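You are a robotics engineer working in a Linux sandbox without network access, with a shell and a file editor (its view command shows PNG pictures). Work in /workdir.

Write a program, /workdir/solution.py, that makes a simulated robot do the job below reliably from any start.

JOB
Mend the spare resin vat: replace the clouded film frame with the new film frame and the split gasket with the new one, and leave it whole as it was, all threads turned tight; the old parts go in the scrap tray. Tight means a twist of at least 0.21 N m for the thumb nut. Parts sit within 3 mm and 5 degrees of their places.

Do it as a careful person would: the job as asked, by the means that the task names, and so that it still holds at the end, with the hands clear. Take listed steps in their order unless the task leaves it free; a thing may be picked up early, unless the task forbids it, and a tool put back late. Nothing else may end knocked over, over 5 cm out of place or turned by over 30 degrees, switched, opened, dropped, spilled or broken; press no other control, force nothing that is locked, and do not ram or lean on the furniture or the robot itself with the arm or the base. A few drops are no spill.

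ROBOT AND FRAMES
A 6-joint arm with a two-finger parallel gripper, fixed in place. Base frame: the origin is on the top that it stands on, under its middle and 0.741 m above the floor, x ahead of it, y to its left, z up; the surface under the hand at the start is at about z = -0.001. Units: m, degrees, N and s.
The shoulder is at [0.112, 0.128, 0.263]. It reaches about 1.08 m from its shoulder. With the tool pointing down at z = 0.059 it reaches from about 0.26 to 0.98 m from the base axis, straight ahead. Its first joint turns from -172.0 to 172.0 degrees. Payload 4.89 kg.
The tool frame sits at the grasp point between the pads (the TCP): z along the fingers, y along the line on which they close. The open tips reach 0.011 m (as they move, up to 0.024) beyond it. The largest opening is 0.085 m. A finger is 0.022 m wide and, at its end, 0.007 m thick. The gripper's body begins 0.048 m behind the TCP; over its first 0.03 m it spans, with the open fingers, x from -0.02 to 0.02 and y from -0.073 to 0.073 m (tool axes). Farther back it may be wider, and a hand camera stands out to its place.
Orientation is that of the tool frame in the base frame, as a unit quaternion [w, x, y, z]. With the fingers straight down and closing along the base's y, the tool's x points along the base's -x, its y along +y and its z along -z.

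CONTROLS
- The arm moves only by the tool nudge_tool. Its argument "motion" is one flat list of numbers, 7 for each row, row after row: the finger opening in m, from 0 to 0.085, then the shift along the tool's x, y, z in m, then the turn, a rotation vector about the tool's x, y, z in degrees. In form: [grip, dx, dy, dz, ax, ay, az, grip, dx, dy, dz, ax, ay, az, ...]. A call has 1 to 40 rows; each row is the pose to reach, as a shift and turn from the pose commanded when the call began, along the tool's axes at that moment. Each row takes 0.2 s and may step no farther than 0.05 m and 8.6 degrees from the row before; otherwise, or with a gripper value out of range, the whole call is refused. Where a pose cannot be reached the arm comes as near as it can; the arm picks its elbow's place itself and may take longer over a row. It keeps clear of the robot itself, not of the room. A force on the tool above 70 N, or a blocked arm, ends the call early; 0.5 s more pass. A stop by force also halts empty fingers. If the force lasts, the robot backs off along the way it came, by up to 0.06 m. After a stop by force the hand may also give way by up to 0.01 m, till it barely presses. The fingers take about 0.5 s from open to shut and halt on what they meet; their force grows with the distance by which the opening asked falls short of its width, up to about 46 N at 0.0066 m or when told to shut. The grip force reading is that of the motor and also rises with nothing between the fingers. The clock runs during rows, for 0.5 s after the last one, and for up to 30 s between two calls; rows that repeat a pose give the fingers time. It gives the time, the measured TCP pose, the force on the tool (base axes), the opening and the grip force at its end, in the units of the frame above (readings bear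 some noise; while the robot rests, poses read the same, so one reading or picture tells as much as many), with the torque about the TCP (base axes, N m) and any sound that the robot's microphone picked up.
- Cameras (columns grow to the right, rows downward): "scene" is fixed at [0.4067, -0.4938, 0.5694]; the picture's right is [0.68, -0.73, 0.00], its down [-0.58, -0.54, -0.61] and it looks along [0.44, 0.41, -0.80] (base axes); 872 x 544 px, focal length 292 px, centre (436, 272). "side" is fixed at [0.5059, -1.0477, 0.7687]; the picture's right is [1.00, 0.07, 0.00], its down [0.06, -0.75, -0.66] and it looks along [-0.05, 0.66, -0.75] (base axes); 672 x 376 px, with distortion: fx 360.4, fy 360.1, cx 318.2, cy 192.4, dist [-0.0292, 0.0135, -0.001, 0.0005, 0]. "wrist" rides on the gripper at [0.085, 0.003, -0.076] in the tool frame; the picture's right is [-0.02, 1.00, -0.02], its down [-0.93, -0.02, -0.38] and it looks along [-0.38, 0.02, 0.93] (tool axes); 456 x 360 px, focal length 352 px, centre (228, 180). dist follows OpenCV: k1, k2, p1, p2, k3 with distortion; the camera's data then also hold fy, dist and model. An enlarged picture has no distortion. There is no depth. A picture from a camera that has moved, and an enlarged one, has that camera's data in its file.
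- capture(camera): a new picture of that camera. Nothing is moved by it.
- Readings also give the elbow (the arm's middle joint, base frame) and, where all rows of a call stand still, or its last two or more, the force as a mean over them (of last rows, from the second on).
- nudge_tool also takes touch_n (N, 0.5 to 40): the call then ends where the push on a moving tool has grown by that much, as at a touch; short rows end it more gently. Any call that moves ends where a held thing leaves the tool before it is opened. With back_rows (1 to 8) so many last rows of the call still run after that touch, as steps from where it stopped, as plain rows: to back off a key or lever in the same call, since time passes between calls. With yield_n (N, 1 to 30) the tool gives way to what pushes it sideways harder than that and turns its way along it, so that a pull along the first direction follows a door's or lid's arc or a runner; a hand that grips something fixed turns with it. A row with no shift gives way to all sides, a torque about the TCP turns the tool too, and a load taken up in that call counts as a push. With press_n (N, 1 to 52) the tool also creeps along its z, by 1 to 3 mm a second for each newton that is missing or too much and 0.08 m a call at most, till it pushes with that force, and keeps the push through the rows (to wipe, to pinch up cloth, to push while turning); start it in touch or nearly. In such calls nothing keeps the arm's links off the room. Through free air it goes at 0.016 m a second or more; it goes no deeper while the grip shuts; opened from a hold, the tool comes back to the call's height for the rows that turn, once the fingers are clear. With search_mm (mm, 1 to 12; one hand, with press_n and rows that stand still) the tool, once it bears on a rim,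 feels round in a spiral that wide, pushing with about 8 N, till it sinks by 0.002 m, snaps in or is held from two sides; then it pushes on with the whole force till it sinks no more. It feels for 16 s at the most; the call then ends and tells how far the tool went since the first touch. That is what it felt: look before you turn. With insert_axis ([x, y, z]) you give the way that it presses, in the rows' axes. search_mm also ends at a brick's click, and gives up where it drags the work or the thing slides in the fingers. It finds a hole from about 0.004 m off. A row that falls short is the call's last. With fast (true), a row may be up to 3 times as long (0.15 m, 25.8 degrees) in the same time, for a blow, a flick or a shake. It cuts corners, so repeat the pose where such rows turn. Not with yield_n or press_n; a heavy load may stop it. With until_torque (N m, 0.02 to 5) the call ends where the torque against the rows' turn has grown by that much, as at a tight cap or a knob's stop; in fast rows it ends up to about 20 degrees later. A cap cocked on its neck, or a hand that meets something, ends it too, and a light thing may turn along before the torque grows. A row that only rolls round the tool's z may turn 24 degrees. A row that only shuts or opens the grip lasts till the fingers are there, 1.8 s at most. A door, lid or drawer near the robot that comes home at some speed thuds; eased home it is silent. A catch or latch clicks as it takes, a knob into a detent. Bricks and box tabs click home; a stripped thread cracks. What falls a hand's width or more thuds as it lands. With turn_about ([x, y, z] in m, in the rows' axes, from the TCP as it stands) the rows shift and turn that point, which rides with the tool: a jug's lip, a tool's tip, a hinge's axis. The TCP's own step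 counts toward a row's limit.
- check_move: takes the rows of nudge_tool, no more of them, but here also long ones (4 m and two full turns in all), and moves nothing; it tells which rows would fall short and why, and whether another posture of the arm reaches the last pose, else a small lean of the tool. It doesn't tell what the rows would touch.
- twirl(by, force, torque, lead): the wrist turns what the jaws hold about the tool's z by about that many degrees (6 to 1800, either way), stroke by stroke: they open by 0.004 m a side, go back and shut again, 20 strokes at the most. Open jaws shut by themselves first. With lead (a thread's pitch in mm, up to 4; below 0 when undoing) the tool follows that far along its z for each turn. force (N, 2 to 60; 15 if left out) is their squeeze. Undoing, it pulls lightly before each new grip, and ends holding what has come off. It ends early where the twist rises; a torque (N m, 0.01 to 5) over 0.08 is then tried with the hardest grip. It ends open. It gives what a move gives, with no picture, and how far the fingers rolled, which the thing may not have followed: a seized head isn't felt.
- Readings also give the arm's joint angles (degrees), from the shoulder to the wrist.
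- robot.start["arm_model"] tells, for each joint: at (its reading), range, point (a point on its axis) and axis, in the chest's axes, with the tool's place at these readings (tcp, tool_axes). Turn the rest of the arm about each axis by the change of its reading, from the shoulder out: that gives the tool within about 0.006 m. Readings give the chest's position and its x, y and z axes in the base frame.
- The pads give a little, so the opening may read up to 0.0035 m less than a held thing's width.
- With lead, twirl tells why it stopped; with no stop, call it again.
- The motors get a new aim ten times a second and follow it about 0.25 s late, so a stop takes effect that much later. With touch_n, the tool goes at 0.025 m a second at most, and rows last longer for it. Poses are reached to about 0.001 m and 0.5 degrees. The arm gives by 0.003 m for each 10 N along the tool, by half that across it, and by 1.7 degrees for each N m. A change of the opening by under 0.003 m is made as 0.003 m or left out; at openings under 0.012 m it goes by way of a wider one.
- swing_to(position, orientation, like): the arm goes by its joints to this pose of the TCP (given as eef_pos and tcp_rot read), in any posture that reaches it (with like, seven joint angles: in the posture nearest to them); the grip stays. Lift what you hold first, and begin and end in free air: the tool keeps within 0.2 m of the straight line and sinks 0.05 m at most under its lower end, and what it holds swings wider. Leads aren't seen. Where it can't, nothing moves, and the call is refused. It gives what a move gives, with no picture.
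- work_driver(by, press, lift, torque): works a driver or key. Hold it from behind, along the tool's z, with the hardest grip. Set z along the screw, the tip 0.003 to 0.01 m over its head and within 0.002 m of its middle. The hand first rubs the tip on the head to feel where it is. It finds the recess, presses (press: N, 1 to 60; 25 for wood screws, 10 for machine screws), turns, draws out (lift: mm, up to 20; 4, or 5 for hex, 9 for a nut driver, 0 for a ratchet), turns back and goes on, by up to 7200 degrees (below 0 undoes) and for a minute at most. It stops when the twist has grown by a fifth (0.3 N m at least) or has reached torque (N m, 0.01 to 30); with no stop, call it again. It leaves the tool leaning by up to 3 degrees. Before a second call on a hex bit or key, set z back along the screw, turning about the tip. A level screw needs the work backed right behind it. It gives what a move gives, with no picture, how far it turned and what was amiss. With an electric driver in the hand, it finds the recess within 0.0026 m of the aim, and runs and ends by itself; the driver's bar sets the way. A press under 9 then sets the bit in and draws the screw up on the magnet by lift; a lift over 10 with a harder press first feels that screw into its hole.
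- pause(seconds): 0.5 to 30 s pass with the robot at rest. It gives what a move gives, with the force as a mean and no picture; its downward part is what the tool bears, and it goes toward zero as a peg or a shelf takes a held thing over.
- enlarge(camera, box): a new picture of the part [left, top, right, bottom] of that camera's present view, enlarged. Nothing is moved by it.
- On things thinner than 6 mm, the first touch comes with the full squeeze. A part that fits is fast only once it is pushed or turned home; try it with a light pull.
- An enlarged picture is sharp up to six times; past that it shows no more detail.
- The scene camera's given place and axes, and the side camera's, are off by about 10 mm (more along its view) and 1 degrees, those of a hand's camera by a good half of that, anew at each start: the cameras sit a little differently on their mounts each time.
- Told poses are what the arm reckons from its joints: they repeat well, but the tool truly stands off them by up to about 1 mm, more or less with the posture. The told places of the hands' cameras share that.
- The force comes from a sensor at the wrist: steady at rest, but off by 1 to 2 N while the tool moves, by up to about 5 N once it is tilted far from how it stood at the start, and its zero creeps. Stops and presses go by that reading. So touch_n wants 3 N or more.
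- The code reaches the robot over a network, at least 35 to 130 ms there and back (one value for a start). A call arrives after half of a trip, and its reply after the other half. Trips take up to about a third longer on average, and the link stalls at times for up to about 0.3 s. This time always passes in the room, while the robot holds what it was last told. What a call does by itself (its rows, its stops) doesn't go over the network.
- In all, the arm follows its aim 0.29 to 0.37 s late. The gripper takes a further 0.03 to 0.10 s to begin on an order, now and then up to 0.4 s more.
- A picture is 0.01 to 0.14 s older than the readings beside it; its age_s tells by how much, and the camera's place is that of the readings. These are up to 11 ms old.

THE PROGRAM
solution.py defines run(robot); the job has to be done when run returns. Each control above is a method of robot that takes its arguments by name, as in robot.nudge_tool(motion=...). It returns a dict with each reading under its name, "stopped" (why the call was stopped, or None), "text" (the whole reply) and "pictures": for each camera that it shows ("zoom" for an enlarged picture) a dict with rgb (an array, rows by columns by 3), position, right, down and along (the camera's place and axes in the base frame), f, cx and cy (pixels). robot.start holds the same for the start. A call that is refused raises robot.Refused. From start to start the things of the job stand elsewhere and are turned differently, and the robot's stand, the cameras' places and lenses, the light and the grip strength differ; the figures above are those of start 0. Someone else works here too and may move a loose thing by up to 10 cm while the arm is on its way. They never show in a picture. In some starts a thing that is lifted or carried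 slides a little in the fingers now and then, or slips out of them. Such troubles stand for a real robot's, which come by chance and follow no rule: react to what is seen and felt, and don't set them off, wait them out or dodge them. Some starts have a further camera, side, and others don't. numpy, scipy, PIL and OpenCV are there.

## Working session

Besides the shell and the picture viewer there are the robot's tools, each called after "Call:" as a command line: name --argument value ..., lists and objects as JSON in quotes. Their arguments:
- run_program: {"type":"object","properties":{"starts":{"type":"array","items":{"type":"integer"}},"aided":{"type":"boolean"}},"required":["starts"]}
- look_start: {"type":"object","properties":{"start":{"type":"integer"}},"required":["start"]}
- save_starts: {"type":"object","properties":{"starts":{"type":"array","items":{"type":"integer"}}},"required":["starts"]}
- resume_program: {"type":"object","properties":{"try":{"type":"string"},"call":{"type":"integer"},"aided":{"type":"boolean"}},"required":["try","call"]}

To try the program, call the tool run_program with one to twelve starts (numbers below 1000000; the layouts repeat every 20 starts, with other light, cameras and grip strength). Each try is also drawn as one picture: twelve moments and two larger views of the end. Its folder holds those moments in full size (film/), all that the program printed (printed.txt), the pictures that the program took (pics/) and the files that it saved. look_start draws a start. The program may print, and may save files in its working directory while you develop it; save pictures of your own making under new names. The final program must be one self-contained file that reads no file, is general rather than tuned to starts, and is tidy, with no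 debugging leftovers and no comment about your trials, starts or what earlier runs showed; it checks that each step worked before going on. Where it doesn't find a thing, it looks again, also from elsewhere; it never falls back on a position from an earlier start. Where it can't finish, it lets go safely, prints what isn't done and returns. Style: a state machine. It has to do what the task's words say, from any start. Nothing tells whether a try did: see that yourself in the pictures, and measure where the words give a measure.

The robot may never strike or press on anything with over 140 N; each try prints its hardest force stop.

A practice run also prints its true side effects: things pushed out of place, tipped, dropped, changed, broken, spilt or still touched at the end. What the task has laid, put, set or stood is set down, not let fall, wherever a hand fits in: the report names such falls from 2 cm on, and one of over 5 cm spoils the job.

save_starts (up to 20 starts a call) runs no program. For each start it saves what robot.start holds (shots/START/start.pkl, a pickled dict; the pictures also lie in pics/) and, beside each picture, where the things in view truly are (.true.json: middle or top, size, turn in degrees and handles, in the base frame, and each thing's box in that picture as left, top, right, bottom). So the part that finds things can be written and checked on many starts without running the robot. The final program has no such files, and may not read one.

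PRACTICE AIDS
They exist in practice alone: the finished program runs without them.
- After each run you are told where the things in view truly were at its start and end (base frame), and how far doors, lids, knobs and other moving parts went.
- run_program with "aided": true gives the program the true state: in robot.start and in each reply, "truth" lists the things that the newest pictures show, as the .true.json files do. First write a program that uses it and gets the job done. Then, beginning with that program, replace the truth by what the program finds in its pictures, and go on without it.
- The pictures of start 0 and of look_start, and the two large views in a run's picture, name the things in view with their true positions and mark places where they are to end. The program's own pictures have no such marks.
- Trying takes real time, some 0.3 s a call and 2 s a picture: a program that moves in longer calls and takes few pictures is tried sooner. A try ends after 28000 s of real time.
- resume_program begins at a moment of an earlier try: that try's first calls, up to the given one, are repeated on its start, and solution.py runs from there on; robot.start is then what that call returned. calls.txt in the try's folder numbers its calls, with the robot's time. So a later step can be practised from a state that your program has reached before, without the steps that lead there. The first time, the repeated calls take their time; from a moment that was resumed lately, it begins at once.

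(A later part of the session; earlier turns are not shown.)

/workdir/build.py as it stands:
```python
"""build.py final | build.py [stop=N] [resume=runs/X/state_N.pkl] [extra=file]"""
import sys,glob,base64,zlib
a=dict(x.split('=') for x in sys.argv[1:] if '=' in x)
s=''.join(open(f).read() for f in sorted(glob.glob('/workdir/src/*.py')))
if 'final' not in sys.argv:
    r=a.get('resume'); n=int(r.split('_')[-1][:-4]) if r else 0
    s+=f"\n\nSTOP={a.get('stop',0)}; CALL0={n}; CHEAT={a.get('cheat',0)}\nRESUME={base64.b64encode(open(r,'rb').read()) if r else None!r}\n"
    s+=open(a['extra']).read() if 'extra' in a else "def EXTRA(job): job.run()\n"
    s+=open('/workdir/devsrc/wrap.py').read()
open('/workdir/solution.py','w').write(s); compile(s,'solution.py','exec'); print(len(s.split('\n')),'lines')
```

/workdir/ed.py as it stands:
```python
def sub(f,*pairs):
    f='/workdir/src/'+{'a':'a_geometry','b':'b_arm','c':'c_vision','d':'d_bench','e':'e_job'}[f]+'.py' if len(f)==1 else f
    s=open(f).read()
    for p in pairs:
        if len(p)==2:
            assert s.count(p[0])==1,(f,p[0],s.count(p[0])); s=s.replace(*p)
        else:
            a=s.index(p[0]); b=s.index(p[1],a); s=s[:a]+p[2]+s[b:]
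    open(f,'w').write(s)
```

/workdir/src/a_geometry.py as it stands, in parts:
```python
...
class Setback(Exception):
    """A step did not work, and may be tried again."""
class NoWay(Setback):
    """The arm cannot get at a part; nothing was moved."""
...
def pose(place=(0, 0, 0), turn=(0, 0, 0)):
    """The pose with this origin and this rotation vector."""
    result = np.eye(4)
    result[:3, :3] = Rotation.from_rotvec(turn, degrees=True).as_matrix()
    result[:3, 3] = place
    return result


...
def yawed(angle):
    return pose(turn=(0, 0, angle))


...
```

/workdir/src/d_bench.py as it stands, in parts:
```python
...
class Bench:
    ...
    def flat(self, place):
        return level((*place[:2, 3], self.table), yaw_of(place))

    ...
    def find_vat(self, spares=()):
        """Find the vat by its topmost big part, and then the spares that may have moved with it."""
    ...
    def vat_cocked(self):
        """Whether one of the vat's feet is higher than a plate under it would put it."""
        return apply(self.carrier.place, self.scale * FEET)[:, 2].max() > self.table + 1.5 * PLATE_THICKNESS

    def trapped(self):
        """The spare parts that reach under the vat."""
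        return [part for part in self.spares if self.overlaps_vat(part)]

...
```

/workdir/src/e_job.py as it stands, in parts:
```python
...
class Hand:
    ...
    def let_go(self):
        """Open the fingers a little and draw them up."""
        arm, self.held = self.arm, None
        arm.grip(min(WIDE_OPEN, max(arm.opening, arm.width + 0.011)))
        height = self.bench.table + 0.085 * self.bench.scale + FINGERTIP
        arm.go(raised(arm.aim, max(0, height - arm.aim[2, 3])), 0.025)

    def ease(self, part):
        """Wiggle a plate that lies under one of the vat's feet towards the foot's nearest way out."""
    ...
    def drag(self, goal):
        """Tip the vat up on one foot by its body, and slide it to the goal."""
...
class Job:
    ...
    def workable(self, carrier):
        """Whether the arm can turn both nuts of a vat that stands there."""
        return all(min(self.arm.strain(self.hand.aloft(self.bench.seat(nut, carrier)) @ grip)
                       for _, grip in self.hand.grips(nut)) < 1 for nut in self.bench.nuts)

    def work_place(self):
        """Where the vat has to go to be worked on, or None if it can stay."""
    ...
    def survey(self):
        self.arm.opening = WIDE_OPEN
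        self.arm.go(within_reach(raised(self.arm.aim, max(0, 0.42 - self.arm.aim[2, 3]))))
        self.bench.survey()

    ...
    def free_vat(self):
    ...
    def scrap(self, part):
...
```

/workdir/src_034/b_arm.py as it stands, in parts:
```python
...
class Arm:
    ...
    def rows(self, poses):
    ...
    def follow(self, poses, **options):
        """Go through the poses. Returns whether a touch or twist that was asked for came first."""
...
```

```bash
cd /workdir && cp -r src src_041 && cat > tmp/e1.py <<'EOF'
from ed import sub
sub('a', ('''class NoWay(Setback):
    """The arm cannot get at a part; nothing was moved."""''', '''class DeadEnd(Setback):
    """A step did not work, and trying again would not help."""'''))
sub('b', ('''            reply = self.robot.check_move(motion=self.rows(way[::-3][::-1] + list(further)))
''', '''            stride = 1 + len(way) // (MAX_ROWS - len(further))
            reply = self.robot.check_move(motion=self.rows(way[::-stride][::-1] + list(further)))
'''), ('ROLL_LIMIT = 168\n', 'ROLL_LIMIT = 168\nMAX_ROWS = 40\n'))
sub('e', ('raise NoWay(', 'raise Setback('),
('''            arm.follow([part.place @ grip @ yawed(turn) for turn in 4 * (4, 8, 4, 0, -4, -8, -4, 0)])
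        self.let_go()
''', '''            tool = part.place @ grip
            tool[2, 3] = arm.aim[2, 3]
            arm.follow([tool @ yawed(turn) for turn in 2 * (4, 8, 4, 0, -4, -8, -4, 0)], press_n=4)
'''),
('''        for _ in range(5):
            part.place = part.place @ pose((*(0.004 * way_out), 0))''', '''        for _ in range(10):
            part.place = part.place @ pose((*(0.002 * way_out), 0))'''),
('''                if self.failures == self.ATTEMPTS:''', '''                if self.failures == self.ATTEMPTS or isinstance(trouble, DeadEnd):'''),
('''        self.home = None
        self.states''', '''        self.home, self.under_vat, self.vain_drags = None, [], 0
        self.states'''),
('''        self.bench.survey()
''', '''        self.bench.survey()
        self.under_vat = self.bench.trapped()
'''),
('    def free_vat(self):', '    def scrap(', '''    def free_vat(self):
        bench, hand = self.bench, self.hand
        if not self.under_vat and self.workable(bench.carrier.place):
            return
        bench.find_vat(self.under_vat)
        if self.home is None:
            self.home = bench.flat(bench.carrier.place)
        if self.vain_drags or bench.vat_cocked():
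            for part in bench.trapped():
                with suppress(Setback):
                    hand.ease(part)
                hand.let_go()
            bench.find_vat(self.under_vat)
        goal = self.work_place()
        if goal is not None:
            hand.drag(goal)
            bench.find_vat(self.under_vat)
        for part in bench.trapped():
            self.vain_drags += 1
            raise (Setback if self.vain_drags < 2 else DeadEnd)(f"the {part.name} is stuck under the vat")
        if not self.workable(bench.carrier.place):
            raise Setback("the vat is out of reach")

'''))
EOF
PYTHONPATH=. python3 tmp/e1.py && python3 build.py
```

```text
1568 lines
```

Call:
run_program --starts '[152,172,192,151,171,155,175,142,143,145,148,149]'

```text
start 152: the program ran to its end; ended at 1214 s after 949 calls; force stops 9, the hardest at 103 N; side effects: none; picture: runs/046_start152/film.png
truly, at the start (base frame, m): vat carrier middle [0.183, 0.399, 0.035], turned 60.0 degrees; new film frame middle [0.129, 0.284, 0.015], turned 63.0 degrees; new gasket middle [-0.006, 0.352, 0.011], turned 60.0 degrees; vat body middle [0.182, 0.399, 0.038], turned 60.0 degrees; dust cover middle [0.18, 0.401, 0.061], turned 60.0 degrees; thumb nut middle [0.135, 0.322, 0.065], turned 24.0 degrees; thumb nut middle [0.227, 0.478, 0.064], turned -64.0 degrees; clouded film frame middle [0.183, 0.399, 0.026], turned 60.0 degrees; split gasket middle [0.183, 0.399, 0.029], turned 60.0 degrees; scrap tray top [0.448, 0.762, 0.004], turned 37.0 degrees
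truly, at the end (base frame, m): vat carrier middle [0.173, 0.412, 0.031], turned 60.0 degrees; new film frame middle [0.174, 0.412, 0.021], turned 60.0 degrees; new gasket middle [0.174, 0.412, 0.024], turned 60.0 degrees; vat body middle [0.173, 0.412, 0.033], turned 60.0 degrees; dust cover middle [0.172, 0.412, 0.057], turned 60.0 degrees; thumb nut middle [0.128, 0.334, 0.059], turned -48.0 degrees; thumb nut middle [0.219, 0.49, 0.059], turned 106.0 degrees; clouded film frame middle [0.485, 0.715, 0.015], turned -143.0 degrees; split gasket middle [0.412, 0.814, 0.015], turned 37.0 degrees; scrap tray top [0.449, 0.763, 0.004], turned 37.0 degrees
The vat is mended.

start 172: the program ran to its end; ended at 1108 s after 864 calls; force stops 5, the hardest at 74 N; side effects: none; picture: runs/046_start172/film.png
truly, at the start (base frame, m): vat carrier middle [0.183, 0.399, 0.035], turned 59.0 degrees; new film frame middle [0.128, 0.284, 0.015], turned 63.0 degrees; new gasket middle [-0.006, 0.352, 0.011], turned 60.0 degrees; vat body middle [0.182, 0.399, 0.038], turned 59.0 degrees; dust cover middle [0.18, 0.401, 0.061], turned 59.0 degrees; thumb nut middle [0.135, 0.322, 0.065], turned 23.0 degrees; thumb nut middle [0.227, 0.477, 0.064], turned -64.0 degrees; clouded film frame middle [0.182, 0.399, 0.026], turned 59.0 degrees; split gasket middle [0.182, 0.399, 0.029], turned 59.0 degrees; scrap tray top [0.449, 0.762, 0.004], turned 37.0 degrees
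truly, at the end (base frame, m): vat carrier middle [0.174, 0.413, 0.031], turned 59.0 degrees; new film frame middle [0.174, 0.413, 0.021], turned 60.0 degrees; new gasket middle [0.174, 0.413, 0.024], turned 60.0 degrees; vat body middle [0.174, 0.413, 0.033], turned 59.0 degrees; dust cover middle [0.173, 0.412, 0.057], turned 59.0 degrees; thumb nut middle [0.128, 0.335, 0.059], turned -96.0 degrees; thumb nut middle [0.22, 0.49, 0.059], turned 77.0 degrees; clouded film frame middle [0.487, 0.716, 0.015], turned 37.0 degrees; split gasket middle [0.41, 0.813, 0.015], turned 37.0 degrees; scrap tray top [0.45, 0.764, 0.004], turned 37.0 degrees
The vat is mended.

start 192: the program ran to its end; ended at 1206 s after 849 calls; force stops 6, the hardest at 70 N; side effects: none; picture: runs/046_start192/film.png
truly, at the start (base frame, m): vat carrier middle [0.182, 0.4, 0.036], turned 60.0 degrees; new film frame middle [0.128, 0.284, 0.015], turned 64.0 degrees; new gasket middle [-0.006, 0.352, 0.011], turned 60.0 degrees; vat body middle [0.181, 0.401, 0.038], turned 60.0 degrees; dust cover middle [0.179, 0.403, 0.061], turned 60.0 degrees; thumb nut middle [0.134, 0.323, 0.065], turned 24.0 degrees; thumb nut middle [0.225, 0.479, 0.064], turned -63.0 degrees; clouded film frame middle [0.182, 0.4, 0.026], turned 60.0 degrees; split gasket middle [0.181, 0.4, 0.029], turned 60.0 degrees; scrap tray top [0.448, 0.762, 0.004], turned 37.0 degrees; leaflet middle [0.083, 0.824, 0.128], turned 59.0 degrees
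truly, at the end (base frame, m): vat carrier middle [0.173, 0.413, 0.031], turned 60.0 degrees; new film frame middle [0.173, 0.414, 0.021], turned -120.0 degrees; new gasket middle [0.173, 0.414, 0.024], turned 60.0 degrees; vat body middle [0.173, 0.413, 0.033], turned 60.0 degrees; dust cover middle [0.173, 0.414, 0.057], turned 60.0 degrees; thumb nut middle [0.128, 0.335, 0.059], turned -102.0 degrees; thumb nut middle [0.218, 0.491, 0.059], turned 142.0 degrees; clouded film frame middle [0.486, 0.715, 0.015], turned -143.0 degrees; split gasket middle [0.409, 0.814, 0.015], turned 37.0 degrees; scrap tray top [0.449, 0.763, 0.004], turned 37.0 degrees; leaflet middle [0.083, 0.824, 0.128], turned 59.0 degrees
The vat is mended.

start 151: the program ran to its end; ended at 1272 s after 865 calls; force stops 0; side effects: none; picture: runs/046_start151/film.png
truly, at the start (base frame, m): vat carrier middle [0.324, 0.08, 0.039], turned -28.0 degrees; new film frame middle [0.312, 0.129, 0.01], turned 10.0 degrees; new gasket middle [0.287, 0.276, 0.01], turned 9.0 degrees; vat body middle [0.324, 0.08, 0.043], turned -27.0 degrees; dust cover middle [0.325, 0.081, 0.067], turned -28.0 degrees; thumb nut middle [0.242, 0.125, 0.066], turned 35.0 degrees; thumb nut middle [0.404, 0.039, 0.072], turned -28.0 degrees; clouded film frame middle [0.324, 0.079, 0.031], turned -27.0 degrees; split gasket middle [0.324, 0.079, 0.034], turned -27.0 degrees; scrap tray top [0.817, 0.278, 0.003], turned -5.0 degrees
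truly, at the end (base frame, m): vat carrier middle [0.324, 0.079, 0.03], turned -28.0 degrees; new film frame middle [0.324, 0.078, 0.021], turned -28.0 degrees; new gasket middle [0.323, 0.079, 0.024], turned -27.0 degrees; vat body middle [0.323, 0.078, 0.032], turned -28.0 degrees; dust cover middle [0.324, 0.078, 0.057], turned -28.0 degrees; thumb nut middle [0.242, 0.122, 0.059], turned 95.0 degrees; thumb nut middle [0.405, 0.036, 0.059], turned 85.0 degrees; clouded film frame middle [0.823, 0.341, 0.014], turned 175.0 degrees; split gasket middle [0.811, 0.215, 0.014], turned -5.0 degrees; scrap tray top [0.817, 0.278, 0.003], turned -5.0 degrees
The vat is mended.
['770:the fingers did not get the dust cover']

start 171: the program ran to its end; ended at 1217 s after 780 calls; force stops 0; side effects: none; picture: runs/046_start171/film.png
truly, at the start (base frame, m): vat carrier middle [0.323, 0.08, 0.039], turned -28.0 degrees; new film frame middle [0.312, 0.129, 0.01], turned 10.0 degrees; new gasket middle [0.287, 0.277, 0.01], turned 9.0 degrees; vat body middle [0.324, 0.08, 0.043], turned -27.0 degrees; dust cover middle [0.325, 0.081, 0.067], turned -28.0 degrees; thumb nut middle [0.242, 0.125, 0.066], turned 35.0 degrees; thumb nut middle [0.404, 0.039, 0.072], turned -28.0 degrees; clouded film frame middle [0.324, 0.079, 0.031], turned -27.0 degrees; split gasket middle [0.324, 0.079, 0.034], turned -27.0 degrees; scrap tray top [0.817, 0.278, 0.003], turned -5.0 degrees
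truly, at the end (base frame, m): vat carrier middle [0.324, 0.079, 0.03], turned -27.0 degrees; new film frame middle [0.325, 0.078, 0.021], turned -27.0 degrees; new gasket middle [0.324, 0.079, 0.024], turned -27.0 degrees; vat body middle [0.324, 0.078, 0.032], turned -28.0 degrees; dust cover middle [0.323, 0.079, 0.057], turned -28.0 degrees; thumb nut middle [0.243, 0.121, 0.059], turned 111.0 degrees; thumb nut middle [0.406, 0.037, 0.059], turned 85.0 degrees; clouded film frame middle [0.822, 0.342, 0.014], turned 175.0 degrees; split gasket middle [0.81, 0.215, 0.014], turned -5.0 degrees; scrap tray top [0.817, 0.278, 0.003], turned -5.0 degrees
The vat is mended.

start 155: the program ran to its end; ended at 1405 s after 920 calls; force stops 0; side effects: none; picture: runs/046_start155/film.png
truly, at the start (base frame, m): vat carrier middle [0.359, -0.758, 0.037], turned 94.0 degrees; new film frame middle [0.3, -0.806, 0.008], turned 99.0 degrees; new gasket middle [0.152, -0.83, 0.008], turned 99.0 degrees; vat body middle [0.359, -0.759, 0.041], turned 94.0 degrees; dust cover middle [0.359, -0.757, 0.066], turned 94.0 degrees; thumb nut middle [0.366, -0.851, 0.076], turned 24.0 degrees; thumb nut middle [0.353, -0.661, 0.06], turned -178.0 degrees; clouded film frame middle [0.359, -0.76, 0.028], turned 94.0 degrees; split gasket middle [0.359, -0.759, 0.031], turned 94.0 degrees; scrap tray top [0.261, -0.444, 0.001], turned -56.0 degrees; scrap tray middle [0.261, -0.444, 0.012], turned -56.0 degrees; leaflet middle [-0.077, -0.565, 0.128], turned 97.0 degrees
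truly, at the end (base frame, m): vat carrier middle [0.359, -0.757, 0.029], turned 92.0 degrees; new film frame middle [0.359, -0.758, 0.019], turned 92.0 degrees; new gasket middle [0.359, -0.758, 0.022], turned -88.0 degrees; vat body middle [0.359, -0.758, 0.032], turned 92.0 degrees; dust cover middle [0.359, -0.758, 0.057], turned 93.0 degrees; thumb nut middle [0.363, -0.853, 0.059], turned -129.0 degrees; thumb nut middle [0.277, -0.646, 0.006], turned 15.0 degrees; clouded film frame middle [0.206, -0.483, 0.012], turned -56.0 degrees; split gasket middle [0.314, -0.407, 0.012], turned 124.0 degrees; scrap tray top [0.261, -0.444, 0.001], turned -56.0 degrees; scrap tray middle [0.261, -0.444, 0.012], turned -56.0 degrees
The vat is mended.
['673:the thumb nut is held fast']

start 175: the program ran to its end; ended at 1229 s after 843 calls; force stops 0; side effects: none; picture: runs/046_start175/film.png
truly, at the start (base frame, m): vat carrier middle [0.359, -0.758, 0.037], turned 94.0 degrees; new film frame middle [0.3, -0.806, 0.008], turned 99.0 degrees; new gasket middle [0.152, -0.83, 0.008], turned 99.0 degrees; vat body middle [0.359, -0.759, 0.041], turned 94.0 degrees; dust cover middle [0.359, -0.757, 0.066], turned 94.0 degrees; thumb nut middle [0.366, -0.851, 0.076], turned 24.0 degrees; thumb nut middle [0.353, -0.661, 0.06], turned -178.0 degrees; clouded film frame middle [0.359, -0.76, 0.028], turned 94.0 degrees; split gasket middle [0.359, -0.759, 0.031], turned 94.0 degrees; scrap tray top [0.262, -0.444, 0.001], turned -56.0 degrees; scrap tray middle [0.262, -0.444, 0.012], turned -56.0 degrees
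truly, at the end (base frame, m): vat carrier middle [0.36, -0.756, 0.029], turned 92.0 degrees; new film frame middle [0.36, -0.757, 0.019], turned 92.0 degrees; new gasket middle [0.359, -0.756, 0.022], turned -88.0 degrees; vat body middle [0.359, -0.757, 0.032], turned 92.0 degrees; dust cover middle [0.236, -0.215, 0.011], turned 29.0 degrees; thumb nut middle [0.364, -0.851, 0.059], turned 30.0 degrees; thumb nut middle [0.356, -0.66, 0.059], turned 161.0 degrees; clouded film frame middle [0.205, -0.481, 0.012], turned -56.0 degrees; split gasket middle [0.315, -0.407, 0.012], turned 124.0 degrees; scrap tray top [0.262, -0.444, 0.001], turned -56.0 degrees; scrap tray middle [0.262, -0.444, 0.012], turned -56.0 degrees
Stopped: there is no way to move the dust cover. Not done: fit the cover.
['117:the arm fell short', '781:there is no way to move the dust cover', '796:there is no way to move the dust cover', '811:there is no way to move the dust cover', '826:there is no way to move the dust cover', '841:there is no way to move the dust cover']

start 142: the program ran to its end; ended at 1237 s after 894 calls; force stops 0; side effects: none; picture: runs/046_start142/film.png
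truly, at the start (base frame, m): vat carrier middle [0.287, 0.6, 0.025], turned -99.0 degrees; new film frame middle [0.339, 0.765, 0.004], turned -111.0 degrees; new gasket middle [0.479, 0.71, 0.004], turned -111.0 degrees; vat body middle [0.287, 0.6, 0.027], turned -99.0 degrees; dust cover middle [0.287, 0.599, 0.051], turned -99.0 degrees; thumb nut middle [0.301, 0.686, 0.054], turned -99.0 degrees; thumb nut middle [0.273, 0.512, 0.052], turned 57.0 degrees; clouded film frame middle [0.287, 0.6, 0.016], turned -99.0 degrees; split gasket middle [0.287, 0.6, 0.019], turned -99.0 degrees; scrap tray top [0.051, 0.353, -0.002], turned -139.0 degrees; scrap tray middle [0.051, 0.353, 0.01], turned -139.0 degrees
truly, at the end (base frame, m): vat carrier middle [0.287, 0.597, 0.024], turned -99.0 degrees; new film frame middle [0.287, 0.598, 0.015], turned -100.0 degrees; new gasket middle [0.288, 0.598, 0.017], turned 80.0 degrees; vat body middle [0.287, 0.597, 0.026], turned -99.0 degrees; dust cover middle [0.288, 0.597, 0.049], turned -99.0 degrees; thumb nut middle [0.302, 0.685, 0.051], turned 177.0 degrees; thumb nut middle [0.273, 0.51, 0.051], turned 128.0 degrees; clouded film frame middle [0.094, 0.307, 0.008], turned 41.0 degrees; split gasket middle [0.011, 0.397, 0.008], turned -139.0 degrees; scrap tray top [0.052, 0.353, -0.002], turned -139.0 degrees; leaflet middle [0.44, 0.318, 0.118], turned -123.0 degrees; scrap tray middle [0.052, 0.353, 0.01], turned -139.0 degrees
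The vat is mended.
['851:the dust cover does not go into its seat']

start 143: the program ran to its end; ended at 1130 s after 742 calls; force stops 0; side effects: none; picture: runs/046_start143/film.png
truly, at the start (base frame, m): vat carrier middle [0.518, 0.028, 0.03], turned 10.0 degrees; new film frame middle [0.372, 0.051, 0.009], turned 3.0 degrees; new gasket middle [0.363, 0.201, 0.009], turned 3.0 degrees; vat body middle [0.518, 0.028, 0.032], turned 10.0 degrees; dust cover middle [0.518, 0.028, 0.056], turned 10.0 degrees; thumb nut middle [0.428, 0.013, 0.06], turned 167.0 degrees; thumb nut middle [0.608, 0.044, 0.059], turned -29.0 degrees; clouded film frame middle [0.518, 0.028, 0.02], turned 10.0 degrees; split gasket middle [0.518, 0.028, 0.023], turned 10.0 degrees; scrap tray top [0.879, 0.179, 0.002], turned 4.0 degrees
truly, at the end (base frame, m): vat carrier middle [0.519, 0.027, 0.029], turned 8.0 degrees; new film frame middle [0.519, 0.027, 0.019], turned 8.0 degrees; new gasket middle [0.519, 0.027, 0.022], turned 8.0 degrees; vat body middle [0.519, 0.027, 0.031], turned 9.0 degrees; dust cover middle [0.518, 0.027, 0.055], turned 9.0 degrees; thumb nut middle [0.429, 0.014, 0.057], turned 10.0 degrees; thumb nut middle [0.609, 0.04, 0.057], turned -144.0 degrees; clouded film frame middle [0.874, 0.241, 0.012], turned 4.0 degrees; split gasket middle [0.883, 0.116, 0.012], turned 4.0 degrees; scrap tray top [0.879, 0.179, 0.002], turned 4.0 degrees; leaflet middle [0.423, 0.417, 0.138], turned -7.0 degrees; scrap tray middle [0.879, 0.179, 0.012], turned 4.0 degrees
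The vat is mended.

start 145: the program ran to its end; ended at 1166 s after 735 calls; force stops 0; side effects: none; picture: runs/046_start145/film.png
truly, at the start (base frame, m): vat carrier middle [0.501, -0.125, 0.024], turned -9.0 degrees; new film frame middle [0.344, -0.032, 0.004], turned -7.0 degrees; new gasket middle [0.363, 0.117, 0.004], turned -7.0 degrees; vat body middle [0.501, -0.125, 0.026], turned -9.0 degrees; dust cover middle [0.502, -0.125, 0.049], turned -9.0 degrees; thumb nut middle [0.416, -0.111, 0.053], turned -43.0 degrees; thumb nut middle [0.587, -0.138, 0.05], turned -9.0 degrees; clouded film frame middle [0.501, -0.125, 0.015], turned -9.0 degrees; split gasket middle [0.501, -0.125, 0.018], turned -9.0 degrees; scrap tray top [0.863, -0.032, -0.003], turned 4.0 degrees; leaflet middle [0.655, 0.295, 0.131], turned -7.0 degrees; scrap tray middle [0.863, -0.032, 0.009], turned 4.0 degrees
truly, at the end (base frame, m): vat carrier middle [0.512, -0.127, 0.023], turned -8.0 degrees; new film frame middle [0.511, -0.126, 0.014], turned 172.0 degrees; new gasket middle [0.513, -0.126, 0.017], turned -8.0 degrees; vat body middle [0.512, -0.126, 0.025], turned -8.0 degrees; dust cover middle [0.512, -0.126, 0.048], turned -7.0 degrees; thumb nut middle [0.426, -0.115, 0.05], turned 100.0 degrees; thumb nut middle [0.598, -0.139, 0.05], turned 138.0 degrees; clouded film frame middle [0.858, 0.029, 0.008], turned -176.0 degrees; split gasket middle [0.869, -0.091, 0.008], turned 4.0 degrees; scrap tray top [0.864, -0.032, -0.003], turned 4.0 degrees; scrap tray middle [0.864, -0.032, 0.009], turned 4.0 degrees; leaflet middle [0.655, 0.295, 0.131], turned -7.0 degrees
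The vat is mended.

start 148: the program ran to its end; ended at 686 s after 503 calls; force stops 0; side effects: none; picture: runs/046_start148/film.png
truly, at the start (base frame, m): vat carrier middle [0.283, -0.506, 0.022], turned -48.0 degrees; new film frame middle [0.216, -0.326, 0.001], turned -44.0 degrees; new gasket middle [0.32, -0.218, 0.001], turned -44.0 degrees; vat body middle [0.283, -0.506, 0.024], turned -48.0 degrees; dust cover middle [0.283, -0.507, 0.047], turned -48.0 degrees; thumb nut middle [0.224, -0.443, 0.05], turned 112.0 degrees; thumb nut middle [0.342, -0.571, 0.048], turned -48.0 degrees; clouded film frame middle [0.283, -0.506, 0.013], turned -48.0 degrees; split gasket middle [0.283, -0.506, 0.016], turned -48.0 degrees; scrap tray top [0.574, -0.627, -0.005], turned -32.0 degrees; scrap tray middle [0.574, -0.627, 0.005], turned -32.0 degrees; leaflet middle [0.616, -0.206, 0.124], turned -33.0 degrees
truly, at the end (base frame, m): vat carrier middle [0.313, -0.536, 0.02], turned -47.0 degrees; new film frame middle [0.17, -0.258, 0.001], turned -43.0 degrees; new gasket middle [0.32, -0.218, 0.001], turned -44.0 degrees; vat body middle [0.432, -0.414, 0.007], turned -87.0 degrees; dust cover middle [0.103, -0.398, 0.003], turned -47.0 degrees; thumb nut middle [0.197, -0.453, 0.0], turned 17.0 degrees; thumb nut middle [0.326, -0.414, 0.0], turned -110.0 degrees; clouded film frame middle [0.607, -0.577, 0.005], turned -32.0 degrees; split gasket middle [0.543, -0.679, 0.005], turned -32.0 degrees; scrap tray top [0.574, -0.627, -0.005], turned -32.0 degrees; leaflet middle [0.616, -0.206, 0.124], turned -33.0 degrees
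Stopped: there is no way to move the new frame. Not done: fit the new frame, fit the new gasket, fit the body, tighten the first nut, tighten the second nut, put the vat back, fit the cover.
['423:the fingers did not get the new frame', '453:there is no way to move the new frame', '469:there is no way to move the new frame', '485:there is no way to move the new frame', '501:there is no way to move the new frame']

start 149: the program ran to its end; ended at 1109 s after 745 calls; force stops 0; side effects: none; picture: runs/046_start149/film.png
truly, at the start (base frame, m): vat carrier middle [0.768, 0.007, 0.023], turned 154.0 degrees; new film frame middle [0.884, -0.065, 0.003], turned 162.0 degrees; new gasket middle [0.856, -0.204, 0.003], turned 172.0 degrees; vat body middle [0.768, 0.007, 0.025], turned 154.0 degrees; dust cover middle [0.767, 0.007, 0.048], turned 154.0 degrees; thumb nut middle [0.845, -0.031, 0.05], turned -60.0 degrees; thumb nut middle [0.689, 0.045, 0.05], turned 75.0 degrees; clouded film frame middle [0.768, 0.007, 0.014], turned 154.0 degrees; split gasket middle [0.768, 0.007, 0.017], turned 154.0 degrees; scrap tray top [0.397, -0.065, -0.004], turned -98.0 degrees; scrap tray middle [0.397, -0.065, 0.007], turned -98.0 degrees
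truly, at the end (base frame, m): vat carrier middle [0.766, 0.007, 0.022], turned 154.0 degrees; new film frame middle [0.767, 0.007, 0.013], turned -27.0 degrees; new gasket middle [0.765, 0.008, 0.016], turned 153.0 degrees; vat body middle [0.766, 0.007, 0.024], turned 154.0 degrees; dust cover middle [0.766, 0.007, 0.047], turned 154.0 degrees; thumb nut middle [0.844, -0.031, 0.049], turned -1.0 degrees; thumb nut middle [0.688, 0.046, 0.049], turned 77.0 degrees; clouded film frame middle [0.454, -0.075, 0.006], turned -97.0 degrees; split gasket middle [0.336, -0.059, 0.006], turned 83.0 degrees; scrap tray top [0.395, -0.065, -0.004], turned -97.0 degrees; scrap tray middle [0.395, -0.065, 0.007], turned -97.0 degrees
The vat is mended.
```

```bash
cd /workdir; n=$(grep -m1 "plan new frame" runs/046_start152/log.txt | sed 's/^\[\([0-9]*\).*/\1/'); W=230 ./lf 046_start152 $((n+6)) $((n+19)) | sed 's/stopped in row \([0-9]*\): the force on the tool passed its limit at/STOP r\1/'; echo; ./lg 046_start155 600 720 "STATE|SETBACK|found|plan|spot|lowered" | cut -c1-170
```

```text
[242 157s] . n 8 {'touch_n': 6} [0.0695, 0.3221, 0.0317] j6 0.2 F [0.1, 0.5, -0.2] T [-0.09, 0.0, 0.01] w 0.015 
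[243 158s] . n 1 [0.0692, 0.3224, 0.0313] j6 -0.2 F [0.02, 0.75, 2.1] T [-0.04, 0.29, 0.24] w 0.0049 
[244 162s] . n 16 {'press_n': 4} [0.0708, 0.322, 0.0305] j6 -1.1 F [-0.9, 1.1, -0.5] T [0.25, 0.34, 0.36] w 0.0049 
[245 164s] . n 16 {'press_n': 4} [0.0742, 0.319, 0.0305] j6 0.4 F [-1.7, 1.2, 2.9] T [-0.01, 0.09, 0.15] w 0.0049 STOP r6 70 N (the stops so far: 1, the hardest at 70 N
[246 164s] . n 16 {'press_n': 4} [0.0742, 0.3176, 0.0306] j6 0.2 F [0.7, 3.2, -1.0] T [0.56, 0.06, 0.07] w 0.0049 STOP r1 70 N (the stops so far: 2, the hardest at 70 N
[247 167s] . n 16 {'press_n': 4} [0.0747, 0.3185, 0.0315] j6 -3.4 F [-4.0, -1.1, 1.4] T [-0.13, -0.14, 0.29] w 0.0049 STOP r10 70 N (the stops so far: 3, the hardest at 70 N
[248 168s] . n 16 {'press_n': 4} [0.0742, 0.3188, 0.0314] j6 -3.4 F [-1.5, 0.2, -0.7] T [0.1, -0.02, 0.12] w 0.0049 STOP r1 70 N (the stops so far: 4, the hardest at 70 N
[249 168s] . n 16 {'press_n': 4} [0.0742, 0.3181, 0.0322] j6 -3.5 F [-2.2, -2.0, -0.6] T [0.16, 0.14, 0.14] w 0.0049 STOP r2 70 N (the stops so far: 5, the hardest at 70 N
[250 169s] . n 16 {'press_n': 4} [0.0739, 0.318, 0.0305] j6 -3.5 F [-3.2, -2.0, 0.7] T [0.42, -0.31, 0.05] w 0.0049 STOP r1 70 N (the stops so far: 6, the hardest at 70 N
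[251 170s] . n 16 {'press_n': 4} [0.0734, 0.3178, 0.0309] j6 -3.6 F [-2.1, 0.0, 0.4] T [0.16, 0.02, 0.06] w 0.0049 STOP r1 70 N (the stops so far: 7, the hardest at 70 N
[252 172s] . n 16 {'press_n': 4} [0.0866, 0.3134, 0.031] j6 -8.4 F [2.3, 4.7, -3.9] T [0.02, 0.49, 0.16] w 0.0049 STOP r9 103 N (the stops so far: 8, the hardest at 103 N
[253 172s] . n 16 {'press_n': 4} [0.0859, 0.3138, 0.0309] j6 -8.7 F [-1.9, 1.0, 0.1] T [0.28, -0.07, 0.14] w 0.0049 STOP r1 90 N (the stops so far: 9, the hardest at 103 N
[254 174s] . n 1 [0.086, 0.3134, 0.0311] j6 -8.3 F [-0.43, -0.12, -0.21] T [-0.1, -0.07, 0.03] w 0.0161 stops so far: 9, the hardest at 103 N
[255 176s] . n 4 [0.0859, 0.3138, 0.1102] j6 -8.3 F [0.0, 0.7, -0.2] T [-0.09, -0.02, 0.02] w 0.0161 stops so far: 9, the hardest at 103 N

[634 960s] STATE tighten the second nut
[641 968s] spot black [(0.38, '(412.2,-651.6,13.6 y96.0 t0.0)')]
[641 968s] found vat body (411.9,-651.4,13.6 y94.8 t0.0) 
[648 978s] spot yellow []
[655 986s] spot yellow [(0.92, '(320.0,-624.3,-3.5 y0.0 t0.0)'), (0.45, '(412.0,-528.3,-3.5 y0.0 t0.0)')]
[655 986s] spot yellow [(0.61, '(320.0,-628.3,12.5 y0.0 t0.0)'), (0.51, '(410.0,-542.3,12.5 y0.0 t0.0)')]
[655 986s] spot yellow [(0.8, '(408.0,-552.3,29.5 y0.0 t0.0)'), (0.39, '(324.0,-638.3,29.5 y0.0 t0.0)')]
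[655 986s] spot yellow [(0.91, '(402.0,-556.3,46.5 y0.0 t0.0)'), (0.4, '(326.0,-644.3,46.5 y0.0 t0.0)')]
[662 997s] spot yellow [(0.39, '(400.6,-577.3,-3.5 y0.0 t0.0)'), (0.37, '(408.6,-537.3,-3.5 y0.0 t0.0)')]
[662 997s] spot yellow [(0.57, '(404.6,-561.3,12.5 y0.0 t0.0)')]
[662 997s] spot yellow [(0.85, '(404.6,-555.3,29.5 y0.0 t0.0)')]
[662 997s] spot yellow [(0.95, '(404.6,-557.3,46.5 y0.0 t0.0)')]
[662 997s] found thumb nut (405.1,-556.3,48.8 y-180.0 t0.0) 
[664 997s] plan thumb nut grip (0.0,0.0,29.8 y0.0 t0.0) goal (419.7,-746.2,48.8 y-175.5 t0.0) strain [0.0, 0.0]
[673 1010s] SETBACK screw_on the thumb nut is held fast
[675 1013s] STATE tighten the second nut
[675 1013s] STATE tighten the second nut
[685 1024s] spot yellow [(0.94, '(405.1,-556.3,48.8 y0.0 t0.0)')]
[692 1035s] spot yellow [(0.98, '(323.1,-624.3,-3.5 y0.0 t0.0)'), (0.49, '(391.1,-558.3,-3.5 y0.0 t0.0)')]
[692 1035s] spot yellow [(0.82, '(329.1,-620.3,12.5 y0.0 t0.0)'), (0.71, '(399.1,-562.3,12.5 y0.0 t0.0)')]
[692 1035s] spot yellow [(0.93, '(403.1,-558.3,29.5 y0.0 t0.0)'), (0.56, '(333.1,-612.3,29.5 y0.0 t0.0)')]
[692 1035s] spot yellow [(0.99, '(405.1,-556.3,46.5 y0.0 t0.0)'), (0.38, '(335.1,-600.3,46.5 y0.0 t0.0)')]
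[699 1045s] spot yellow [(0.38, '(401.3,-576.6,-3.5 y0.0 t0.0)'), (0.37, '(407.3,-536.6,-3.5 y0.0 t0.0)')]
[699 1045s] spot yellow [(0.57, '(403.3,-560.6,12.5 y0.0 t0.0)')]
[699 1045s] spot yellow [(0.84, '(405.3,-556.6,29.5 y0.0 t0.0)')]
[699 1045s] spot yellow [(0.95, '(405.3,-556.6,46.5 y0.0 t0.0)')]
[699 1045s] found thumb nut (404.9,-556.2,48.8 y180.0 t0.0) 
[701 1045s] plan thumb nut grip (0.0,0.0,29.8 y0.0 t0.0) goal (404.9,-556.2,48.8 y180.0 t0.0) strain [0.0, 0.0]
```

```bash
cd /workdir && W=260 ./lg 046_start175 70 125 "STATE|SETBACK|found|plan|short|out of reach"; W=230 ./lg 046_start175 755 781 "STATE|SETBACK|found|plan|short"; echo; W=230 ./lg 046_start148 400 453 "STATE|SETBACK|found|plan|short"
```

```text
[70 62s] short row 15, 16, 17, 18 (row 15: the arm would meet the robot's body; short by 0.019 m and 3.0 degrees; no clear posture reaches the last pose from here; it does wit
[71 62s] short row 17, 18, 19, 20 (row 17: the arm would meet the robot's body; short by 0.02 m and 3.0 degrees; no clear posture reaches the last pose from here; it does with
[72 62s] short row 19, 20, 21, 22, 23, 24 (row 19: the arm would meet the robot's body; short by 0.023 m and 4.0 degrees; no clear posture reaches the last pose from here; it 
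[73 62s] short row 14, 15, 16 (row 14: the arm would meet the robot's body; short by 0.014 m and 0.0 degrees; no clear posture reaches the last pose from here; it does with th
[74 62s] short row 15, 16, 17 (row 15: the arm would meet the robot's body; short by 0.014 m and 0.0 degrees; no clear posture reaches the last pose from here; it does with th
[75 62s] short row 17, 18, 19 (row 17: the arm would meet the robot's body; short by 0.013 m and 0.0 degrees; no clear posture reaches the last pose from here; it does with th
[76 62s] short row 18, 19, 20, 21, 22 (row 18: the arm would meet the robot's body; short by 0.013 m and 0.0 degrees; no clear posture reaches the last pose from here; it does
[77 62s] short row 34, 35, 36 (row 34: the arm would meet the robot's body; short by 0.006 m and 3.0 degrees; no clear posture reaches the last pose from here; it does with th
[78 62s] short row 35, 36, 37 (row 35: the arm would meet the robot's body; short by 0.006 m and 3.0 degrees; no clear posture reaches the last pose from here; it does with th
[79 62s] short row 37, 38, 39 (row 37: the arm would meet the robot's body; short by 0.005 m and 3.0 degrees; no clear posture reaches the last pose from here; it does with th
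[80 62s] short row 20, 21, 22 (row 20: the arm would meet the robot's body; short by 0.003 m and 2.0 degrees; no clear posture reaches the last pose from here; it does with th
[81 62s] short row 22, 23, 24 (row 22: the arm would meet the robot's body; short by 0.026 m and 8.0 degrees; no clear posture reaches the last pose from here; it does with th
[82 62s] short row 23, 24, 25 (row 23: the arm would meet the robot's body; short by 0.025 m and 8.0 degrees; no clear posture reaches the last pose from here; it does with th
[83 62s] short row 25, 26, 27 (row 25: the arm would meet the robot's body; short by 0.024 m and 8.0 degrees; no clear posture reaches the last pose from here; it does with th
[84 62s] short row 27, 28, 29, 30, 31 (row 27: the arm would meet the robot's body; short by 0.022 m and 8.0 degrees; no clear posture reaches the last pose from here; it does
[94 83s] found dust cover (358.9,-757.6,50.5 y94.1 t4.3) 
[96 83s] short row 13, 14, 15, 16 (row 13: the arm would meet the robot's body; short by 0.01 m and 0.0 degrees; no clear posture reaches the last pose from here; it does with
[97 83s] short row 13, 14, 15, 16, 17, 18 (row 13: the arm would meet the robot's body; short by 0.014 m and 1.0 degrees; no clear posture reaches the last pose from here; it 
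[98 83s] short row 15, 16, 17, 18, 19, 20, 21, 22 (row 15: the arm would meet the robot's body; short by 0.017 m and 1.0 degrees; no clear posture reaches the last pose from h
[99 83s] short row 17, 18, 19, 20, 21, 22, 23, 24, 25, 26, 27 (row 17: the arm would meet the robot's body; short by 0.018 m and 1.0 degrees; no clear posture reaches the last
[101 83s] short row 13, 14, 15, 16 (row 13: the arm would meet the robot's body; short by 0.023 m and 1.0 degrees; no clear posture reaches the last pose from here; it does wit
[102 83s] short row 13, 14, 15, 16, 17, 18 (row 13: the arm would meet the robot's body; short by 0.028 m and 2.0 degrees; no clear posture reaches the last pose from here; it 
[103 83s] short row 15, 16, 17, 18, 19, 20, 21, 22 (row 15: the arm would meet the robot's body; short by 0.033 m and 2.0 degrees; no clear posture reaches the last pose from h
[104 83s] short row 17, 18, 19, 20, 21, 22, 23, 24, 25, 26, 27 (row 17: the arm would meet the robot's body; short by 0.035 m and 2.0 degrees; no clear posture reaches the last
[106 83s] plan dust cover grip (5.1,0.0,39.7 y-0.0 t12.0) goal (56.2,-324.5,-3.9 y29.1 t0.0) strain [0.0, np.float64(1.69)]
[117 106s] . n 3 {'touch_n': 4} [0.0611, -0.3218, 0.0354] j6 42.2 F [0.2, -0.1, 0.7] T [0.08, -0.07, -0.03] w 0.0145 out of reach, approached as far as the arm can: row 2 (row 2: the arm would meet the robot's body; short by 0.007 m and 0.0 degrees)
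[117 106s] SETBACK take_off the arm fell short
[119 112s] plan dust cover grip (5.1,0.0,39.7 y-0.0 t12.0) goal (236.2,-214.5,-3.9 y29.2 t0.0) strain [np.float64(1.73), 0.0]
[768 1129s] found vat body (358.1,-756.6,13.3 y92.4 t0.0) 
[768 1129s] STATE fit the cover
[775 1137s] found vat body (358.8,-756.8,13.3 y92.4 t0.0) 
[781 1145s] found dust cover (236.7,-214.8,-3.9 y29.3 t0.0) 
[781 1145s] SETBACK put_on there is no way to move the dust cover

[401 554s] STATE fit the new frame
[408 564s] found carrier (314.4,-535.6,-9.9 y133.3 t0.0) 
[415 573s] found new frame (216.9,-326.3,-9.9 y136.7 t0.0) 
[417 573s] plan new frame grip (-0.0,-54.6,30.3 y180.0 t0.0) goal (314.4,-535.6,-0.1 y-46.7 t0.0) strain [0.0, 0.0]
[423 583s] SETBACK put_on the fingers did not get the new frame
[425 585s] STATE fit the new frame
[432 595s] found carrier (314.5,-536.3,-9.9 y133.1 t0.0) 
[453 621s] found new frame (170.3,-258.7,-9.9 y137.1 t0.0) 
[453 621s] SETBACK put_on there is no way to move the new frame
```

```bash
cd /workdir && grep -H "SETBACK" runs/0{28,29,33,34,41,46}*/log.txt | grep -v "start1[02]7\|start101\|start[579]2/\|start11/" | sed 's/runs.//; s/.log.txt:\[/ /; s/ [0-9]*s\] SETBACK//; s/; the commanded.*//' | cut -c1-120 | awk '{k=$1; $2=""; if ($0!=p) print; p=$0}' | head -70; cat tmp/pall.py; ./lf 046_start142 838 852 | cut -c1-170
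```

```text
028_start14  take_off stopped in row 12: the held thing left the tool
028_start14  put_on stopped in row 9: the held thing left the tool
028_start15  take_off the thumb nut is held fast
028_start15  take_off there is no way to move the vat body
028_start18  scrap the split gasket is held fast
028_start19  scrap something is in the way of the split gasket
028_start19  recover there is no way to move the split gasket
028_start36  put_on there is no way to move the new frame
028_start5  take_off stopped in row 5: the held thing left the tool
028_start7  free_vat the vat is out of reach
028_start8  put_on the new gasket is held fast
029_start15  put_on the new frame does not go into its seat
029_start36  put_on the fingers did not get the new frame
029_start36  put_on the fingers met something on their way to the new frame
033_start43  screw_on stopped in row 9: the held thing left the tool
033_start43  screw_on the fingers did not get the thumb nut
033_start43  screw_on the thumb nut does not take the thread
033_start43  put_on the dust cover does not go into its seat
033_start45  put_on stopped in row 22: the held thing left the tool
033_start45  put_on stopped in row 13: the held thing left the tool
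033_start48  put_on the new gasket is not in its seat
033_start49  take_off stopped in row 10: the held thing left the tool
033_start55  take_off there is no way to move the dust cover
034_start71  put_on stopped in row 17: the held thing left the tool
034_start71  put_on stopped in row 4: the held thing left the tool
034_start75  take_off there is no way to move the vat body
034_start78  put_on stopped in row 11: the held thing left the tool
034_start95  take_off there is no way to move the vat body
041_start111  free_vat the fingers met something on their way to the new frame
041_start112  free_vat the arm fell short
041_start112  put_on stopped in row 11: the held thing left the tool
041_start132  free_vat stopped in row 19: the force on the tool passed its limit at 70 N (the readings are from after
046_start142  put_on the dust cover does not go into its seat
046_start148  put_on the fingers did not get the new frame
046_start148  put_on there is no way to move the new frame
046_start151  put_on the fingers did not get the dust cover
046_start155  screw_on the thumb nut is held fast
046_start175  take_off the arm fell short
046_start175  put_on there is no way to move the dust cover
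from dev import *
import multiprocessing as mp
def one(r):
    j=state(states(r)[1]); b=j.bench; h=j.hand; t=time.time(); w=j.work_place()
    P=lambda p:None if p is None else (*(p[:2,3]*1000).round().astype(int).tolist(),round(yaw_of(p)))
    o=f"{r} t{tilt_of(b.carrier.place):.1f} {P(b.carrier.place)} -> {P(w)}"
    for part in (b.cover,b.body):
        op=j.parking(part); o+=f" | {len(op)}"
        for c,p in op[:1]:
            s=[max(j.arm.strain(w@g,h.load(part,g)) for w in h.way_down(part,p)+[p])+k for k,g in h.grips(part)]
            o+=f" {c:.1f} {P(p)} s{min(s):.1f}"
    return o+f" {time.time()-t:.1f}s"
R=sys.argv[1:] or ['031_start7']+[os.path.basename(d) for d in sorted(glob.glob('runs/03[34]_*'))]
for r in R: print(one(r))
[838 1120s] . p 0 {'seconds': 0.5} [0.2307, 0.7941, 0.0605] j6 7.8 F [0.96, -0.12, 0.98] T [0.02, 0.1, -0.01] w 0.0245 
[839 1122s] . n 8 {'touch_n': 6} [0.2298, 0.7944, 0.0306] j6 7.9 F [0.9, 0.2, 0.8] T [-0.02, 0.13, -0.02] w 0.0245 
[840 1124s] . n 1 [0.2297, 0.7941, 0.0305] j6 7.9 F [0.83, 0.31, 0.74] T [-0.05, 0.15, -0.03] w 0.0133 
[841 1128s] . n 20 {'touch_n': 7} [0.2304, 0.7939, 0.11] j6 7.8 F [1.2, -0.4, -0.2] T [0.07, 0.17, -0.05] w 0.0133 
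[843 1131s] . n 6 [0.2849, 0.5986, 0.1096] j6 -24.7 F [0.9, 0.3, 0.2] T [-0.03, 0.12, -0.04] w 0.0133 
[844 1133s] . n 13 {'touch_n': 4} [0.2849, 0.5988, 0.0776] j6 -25.2 F [0.4, -0.1, 0.8] T [0.1, 0.07, 0.01] w 0.0133 TOUCH r11
[845 1134s] . n 5 {'touch_n': 4} [0.2848, 0.5987, 0.0776] j6 -25.3 F [1.1, 0.0, 0.4] T [0.04, 0.15, -0.02] w 0.0133 TOUCH r2
[845 1134s] lowered dust cover 4.5
[846 1152s] . n 3 {'press_n': 4, 'search_mm': 5} [0.286, 0.5976, 0.0771] j6 -22.5 F [1.12, 0.11, 3.3] T [0.0, 0.11, 0.72] w 0.0136 the tool went since the first touch: [0
[847 1153s] . n 5 {'touch_n': 4} [0.2861, 0.5976, 0.0771] j6 -22.5 F [1.1, -0.4, 2.1] T [-0.02, 0.26, 0.28] w 0.0136 TOUCH r2
[848 1154s] . n 5 {'touch_n': 4} [0.286, 0.5984, 0.0771] j6 -22.7 F [0.9, -0.3, 0.7] T [0.03, 0.14, 0.0] w 0.0133 TOUCH r2
[848 1154s] lowered dust cover 4.0
[849 1171s] . n 3 {'press_n': 4, 'search_mm': 5} [0.2866, 0.5963, 0.0773] j6 -23.0 F [0.72, 0.46, 3.28] T [0.23, 0.18, -0.05] w 0.0133 the tool went since the first touch
[850 1172s] . n 5 {'touch_n': 4} [0.2868, 0.5964, 0.0771] j6 -23.2 F [1.1, 4.9, 1.1] T [0.01, 0.15, -0.27] w 0.0133 TOUCH r3
[851 1174s] . n 5 {'touch_n': 4} [0.2869, 0.5966, 0.0771] j6 -23.9 F [0.6, 4.2, 1.2] T [0.12, 0.0, -0.24] w 0.0133 TOUCH r3
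[851 1174s] lowered dust cover 4.0
[851 1174s] SETBACK put_on the dust cover does not go into its seat
[851 1174s] RECOVER
[852 1176s] . n 9 {'touch_n': 7} [0.2866, 0.5951, 0.109] j6 -24.8 F [1.2, 0.1, -0.2] T [0.01, 0.16, -0.05] w 0.0133 
```

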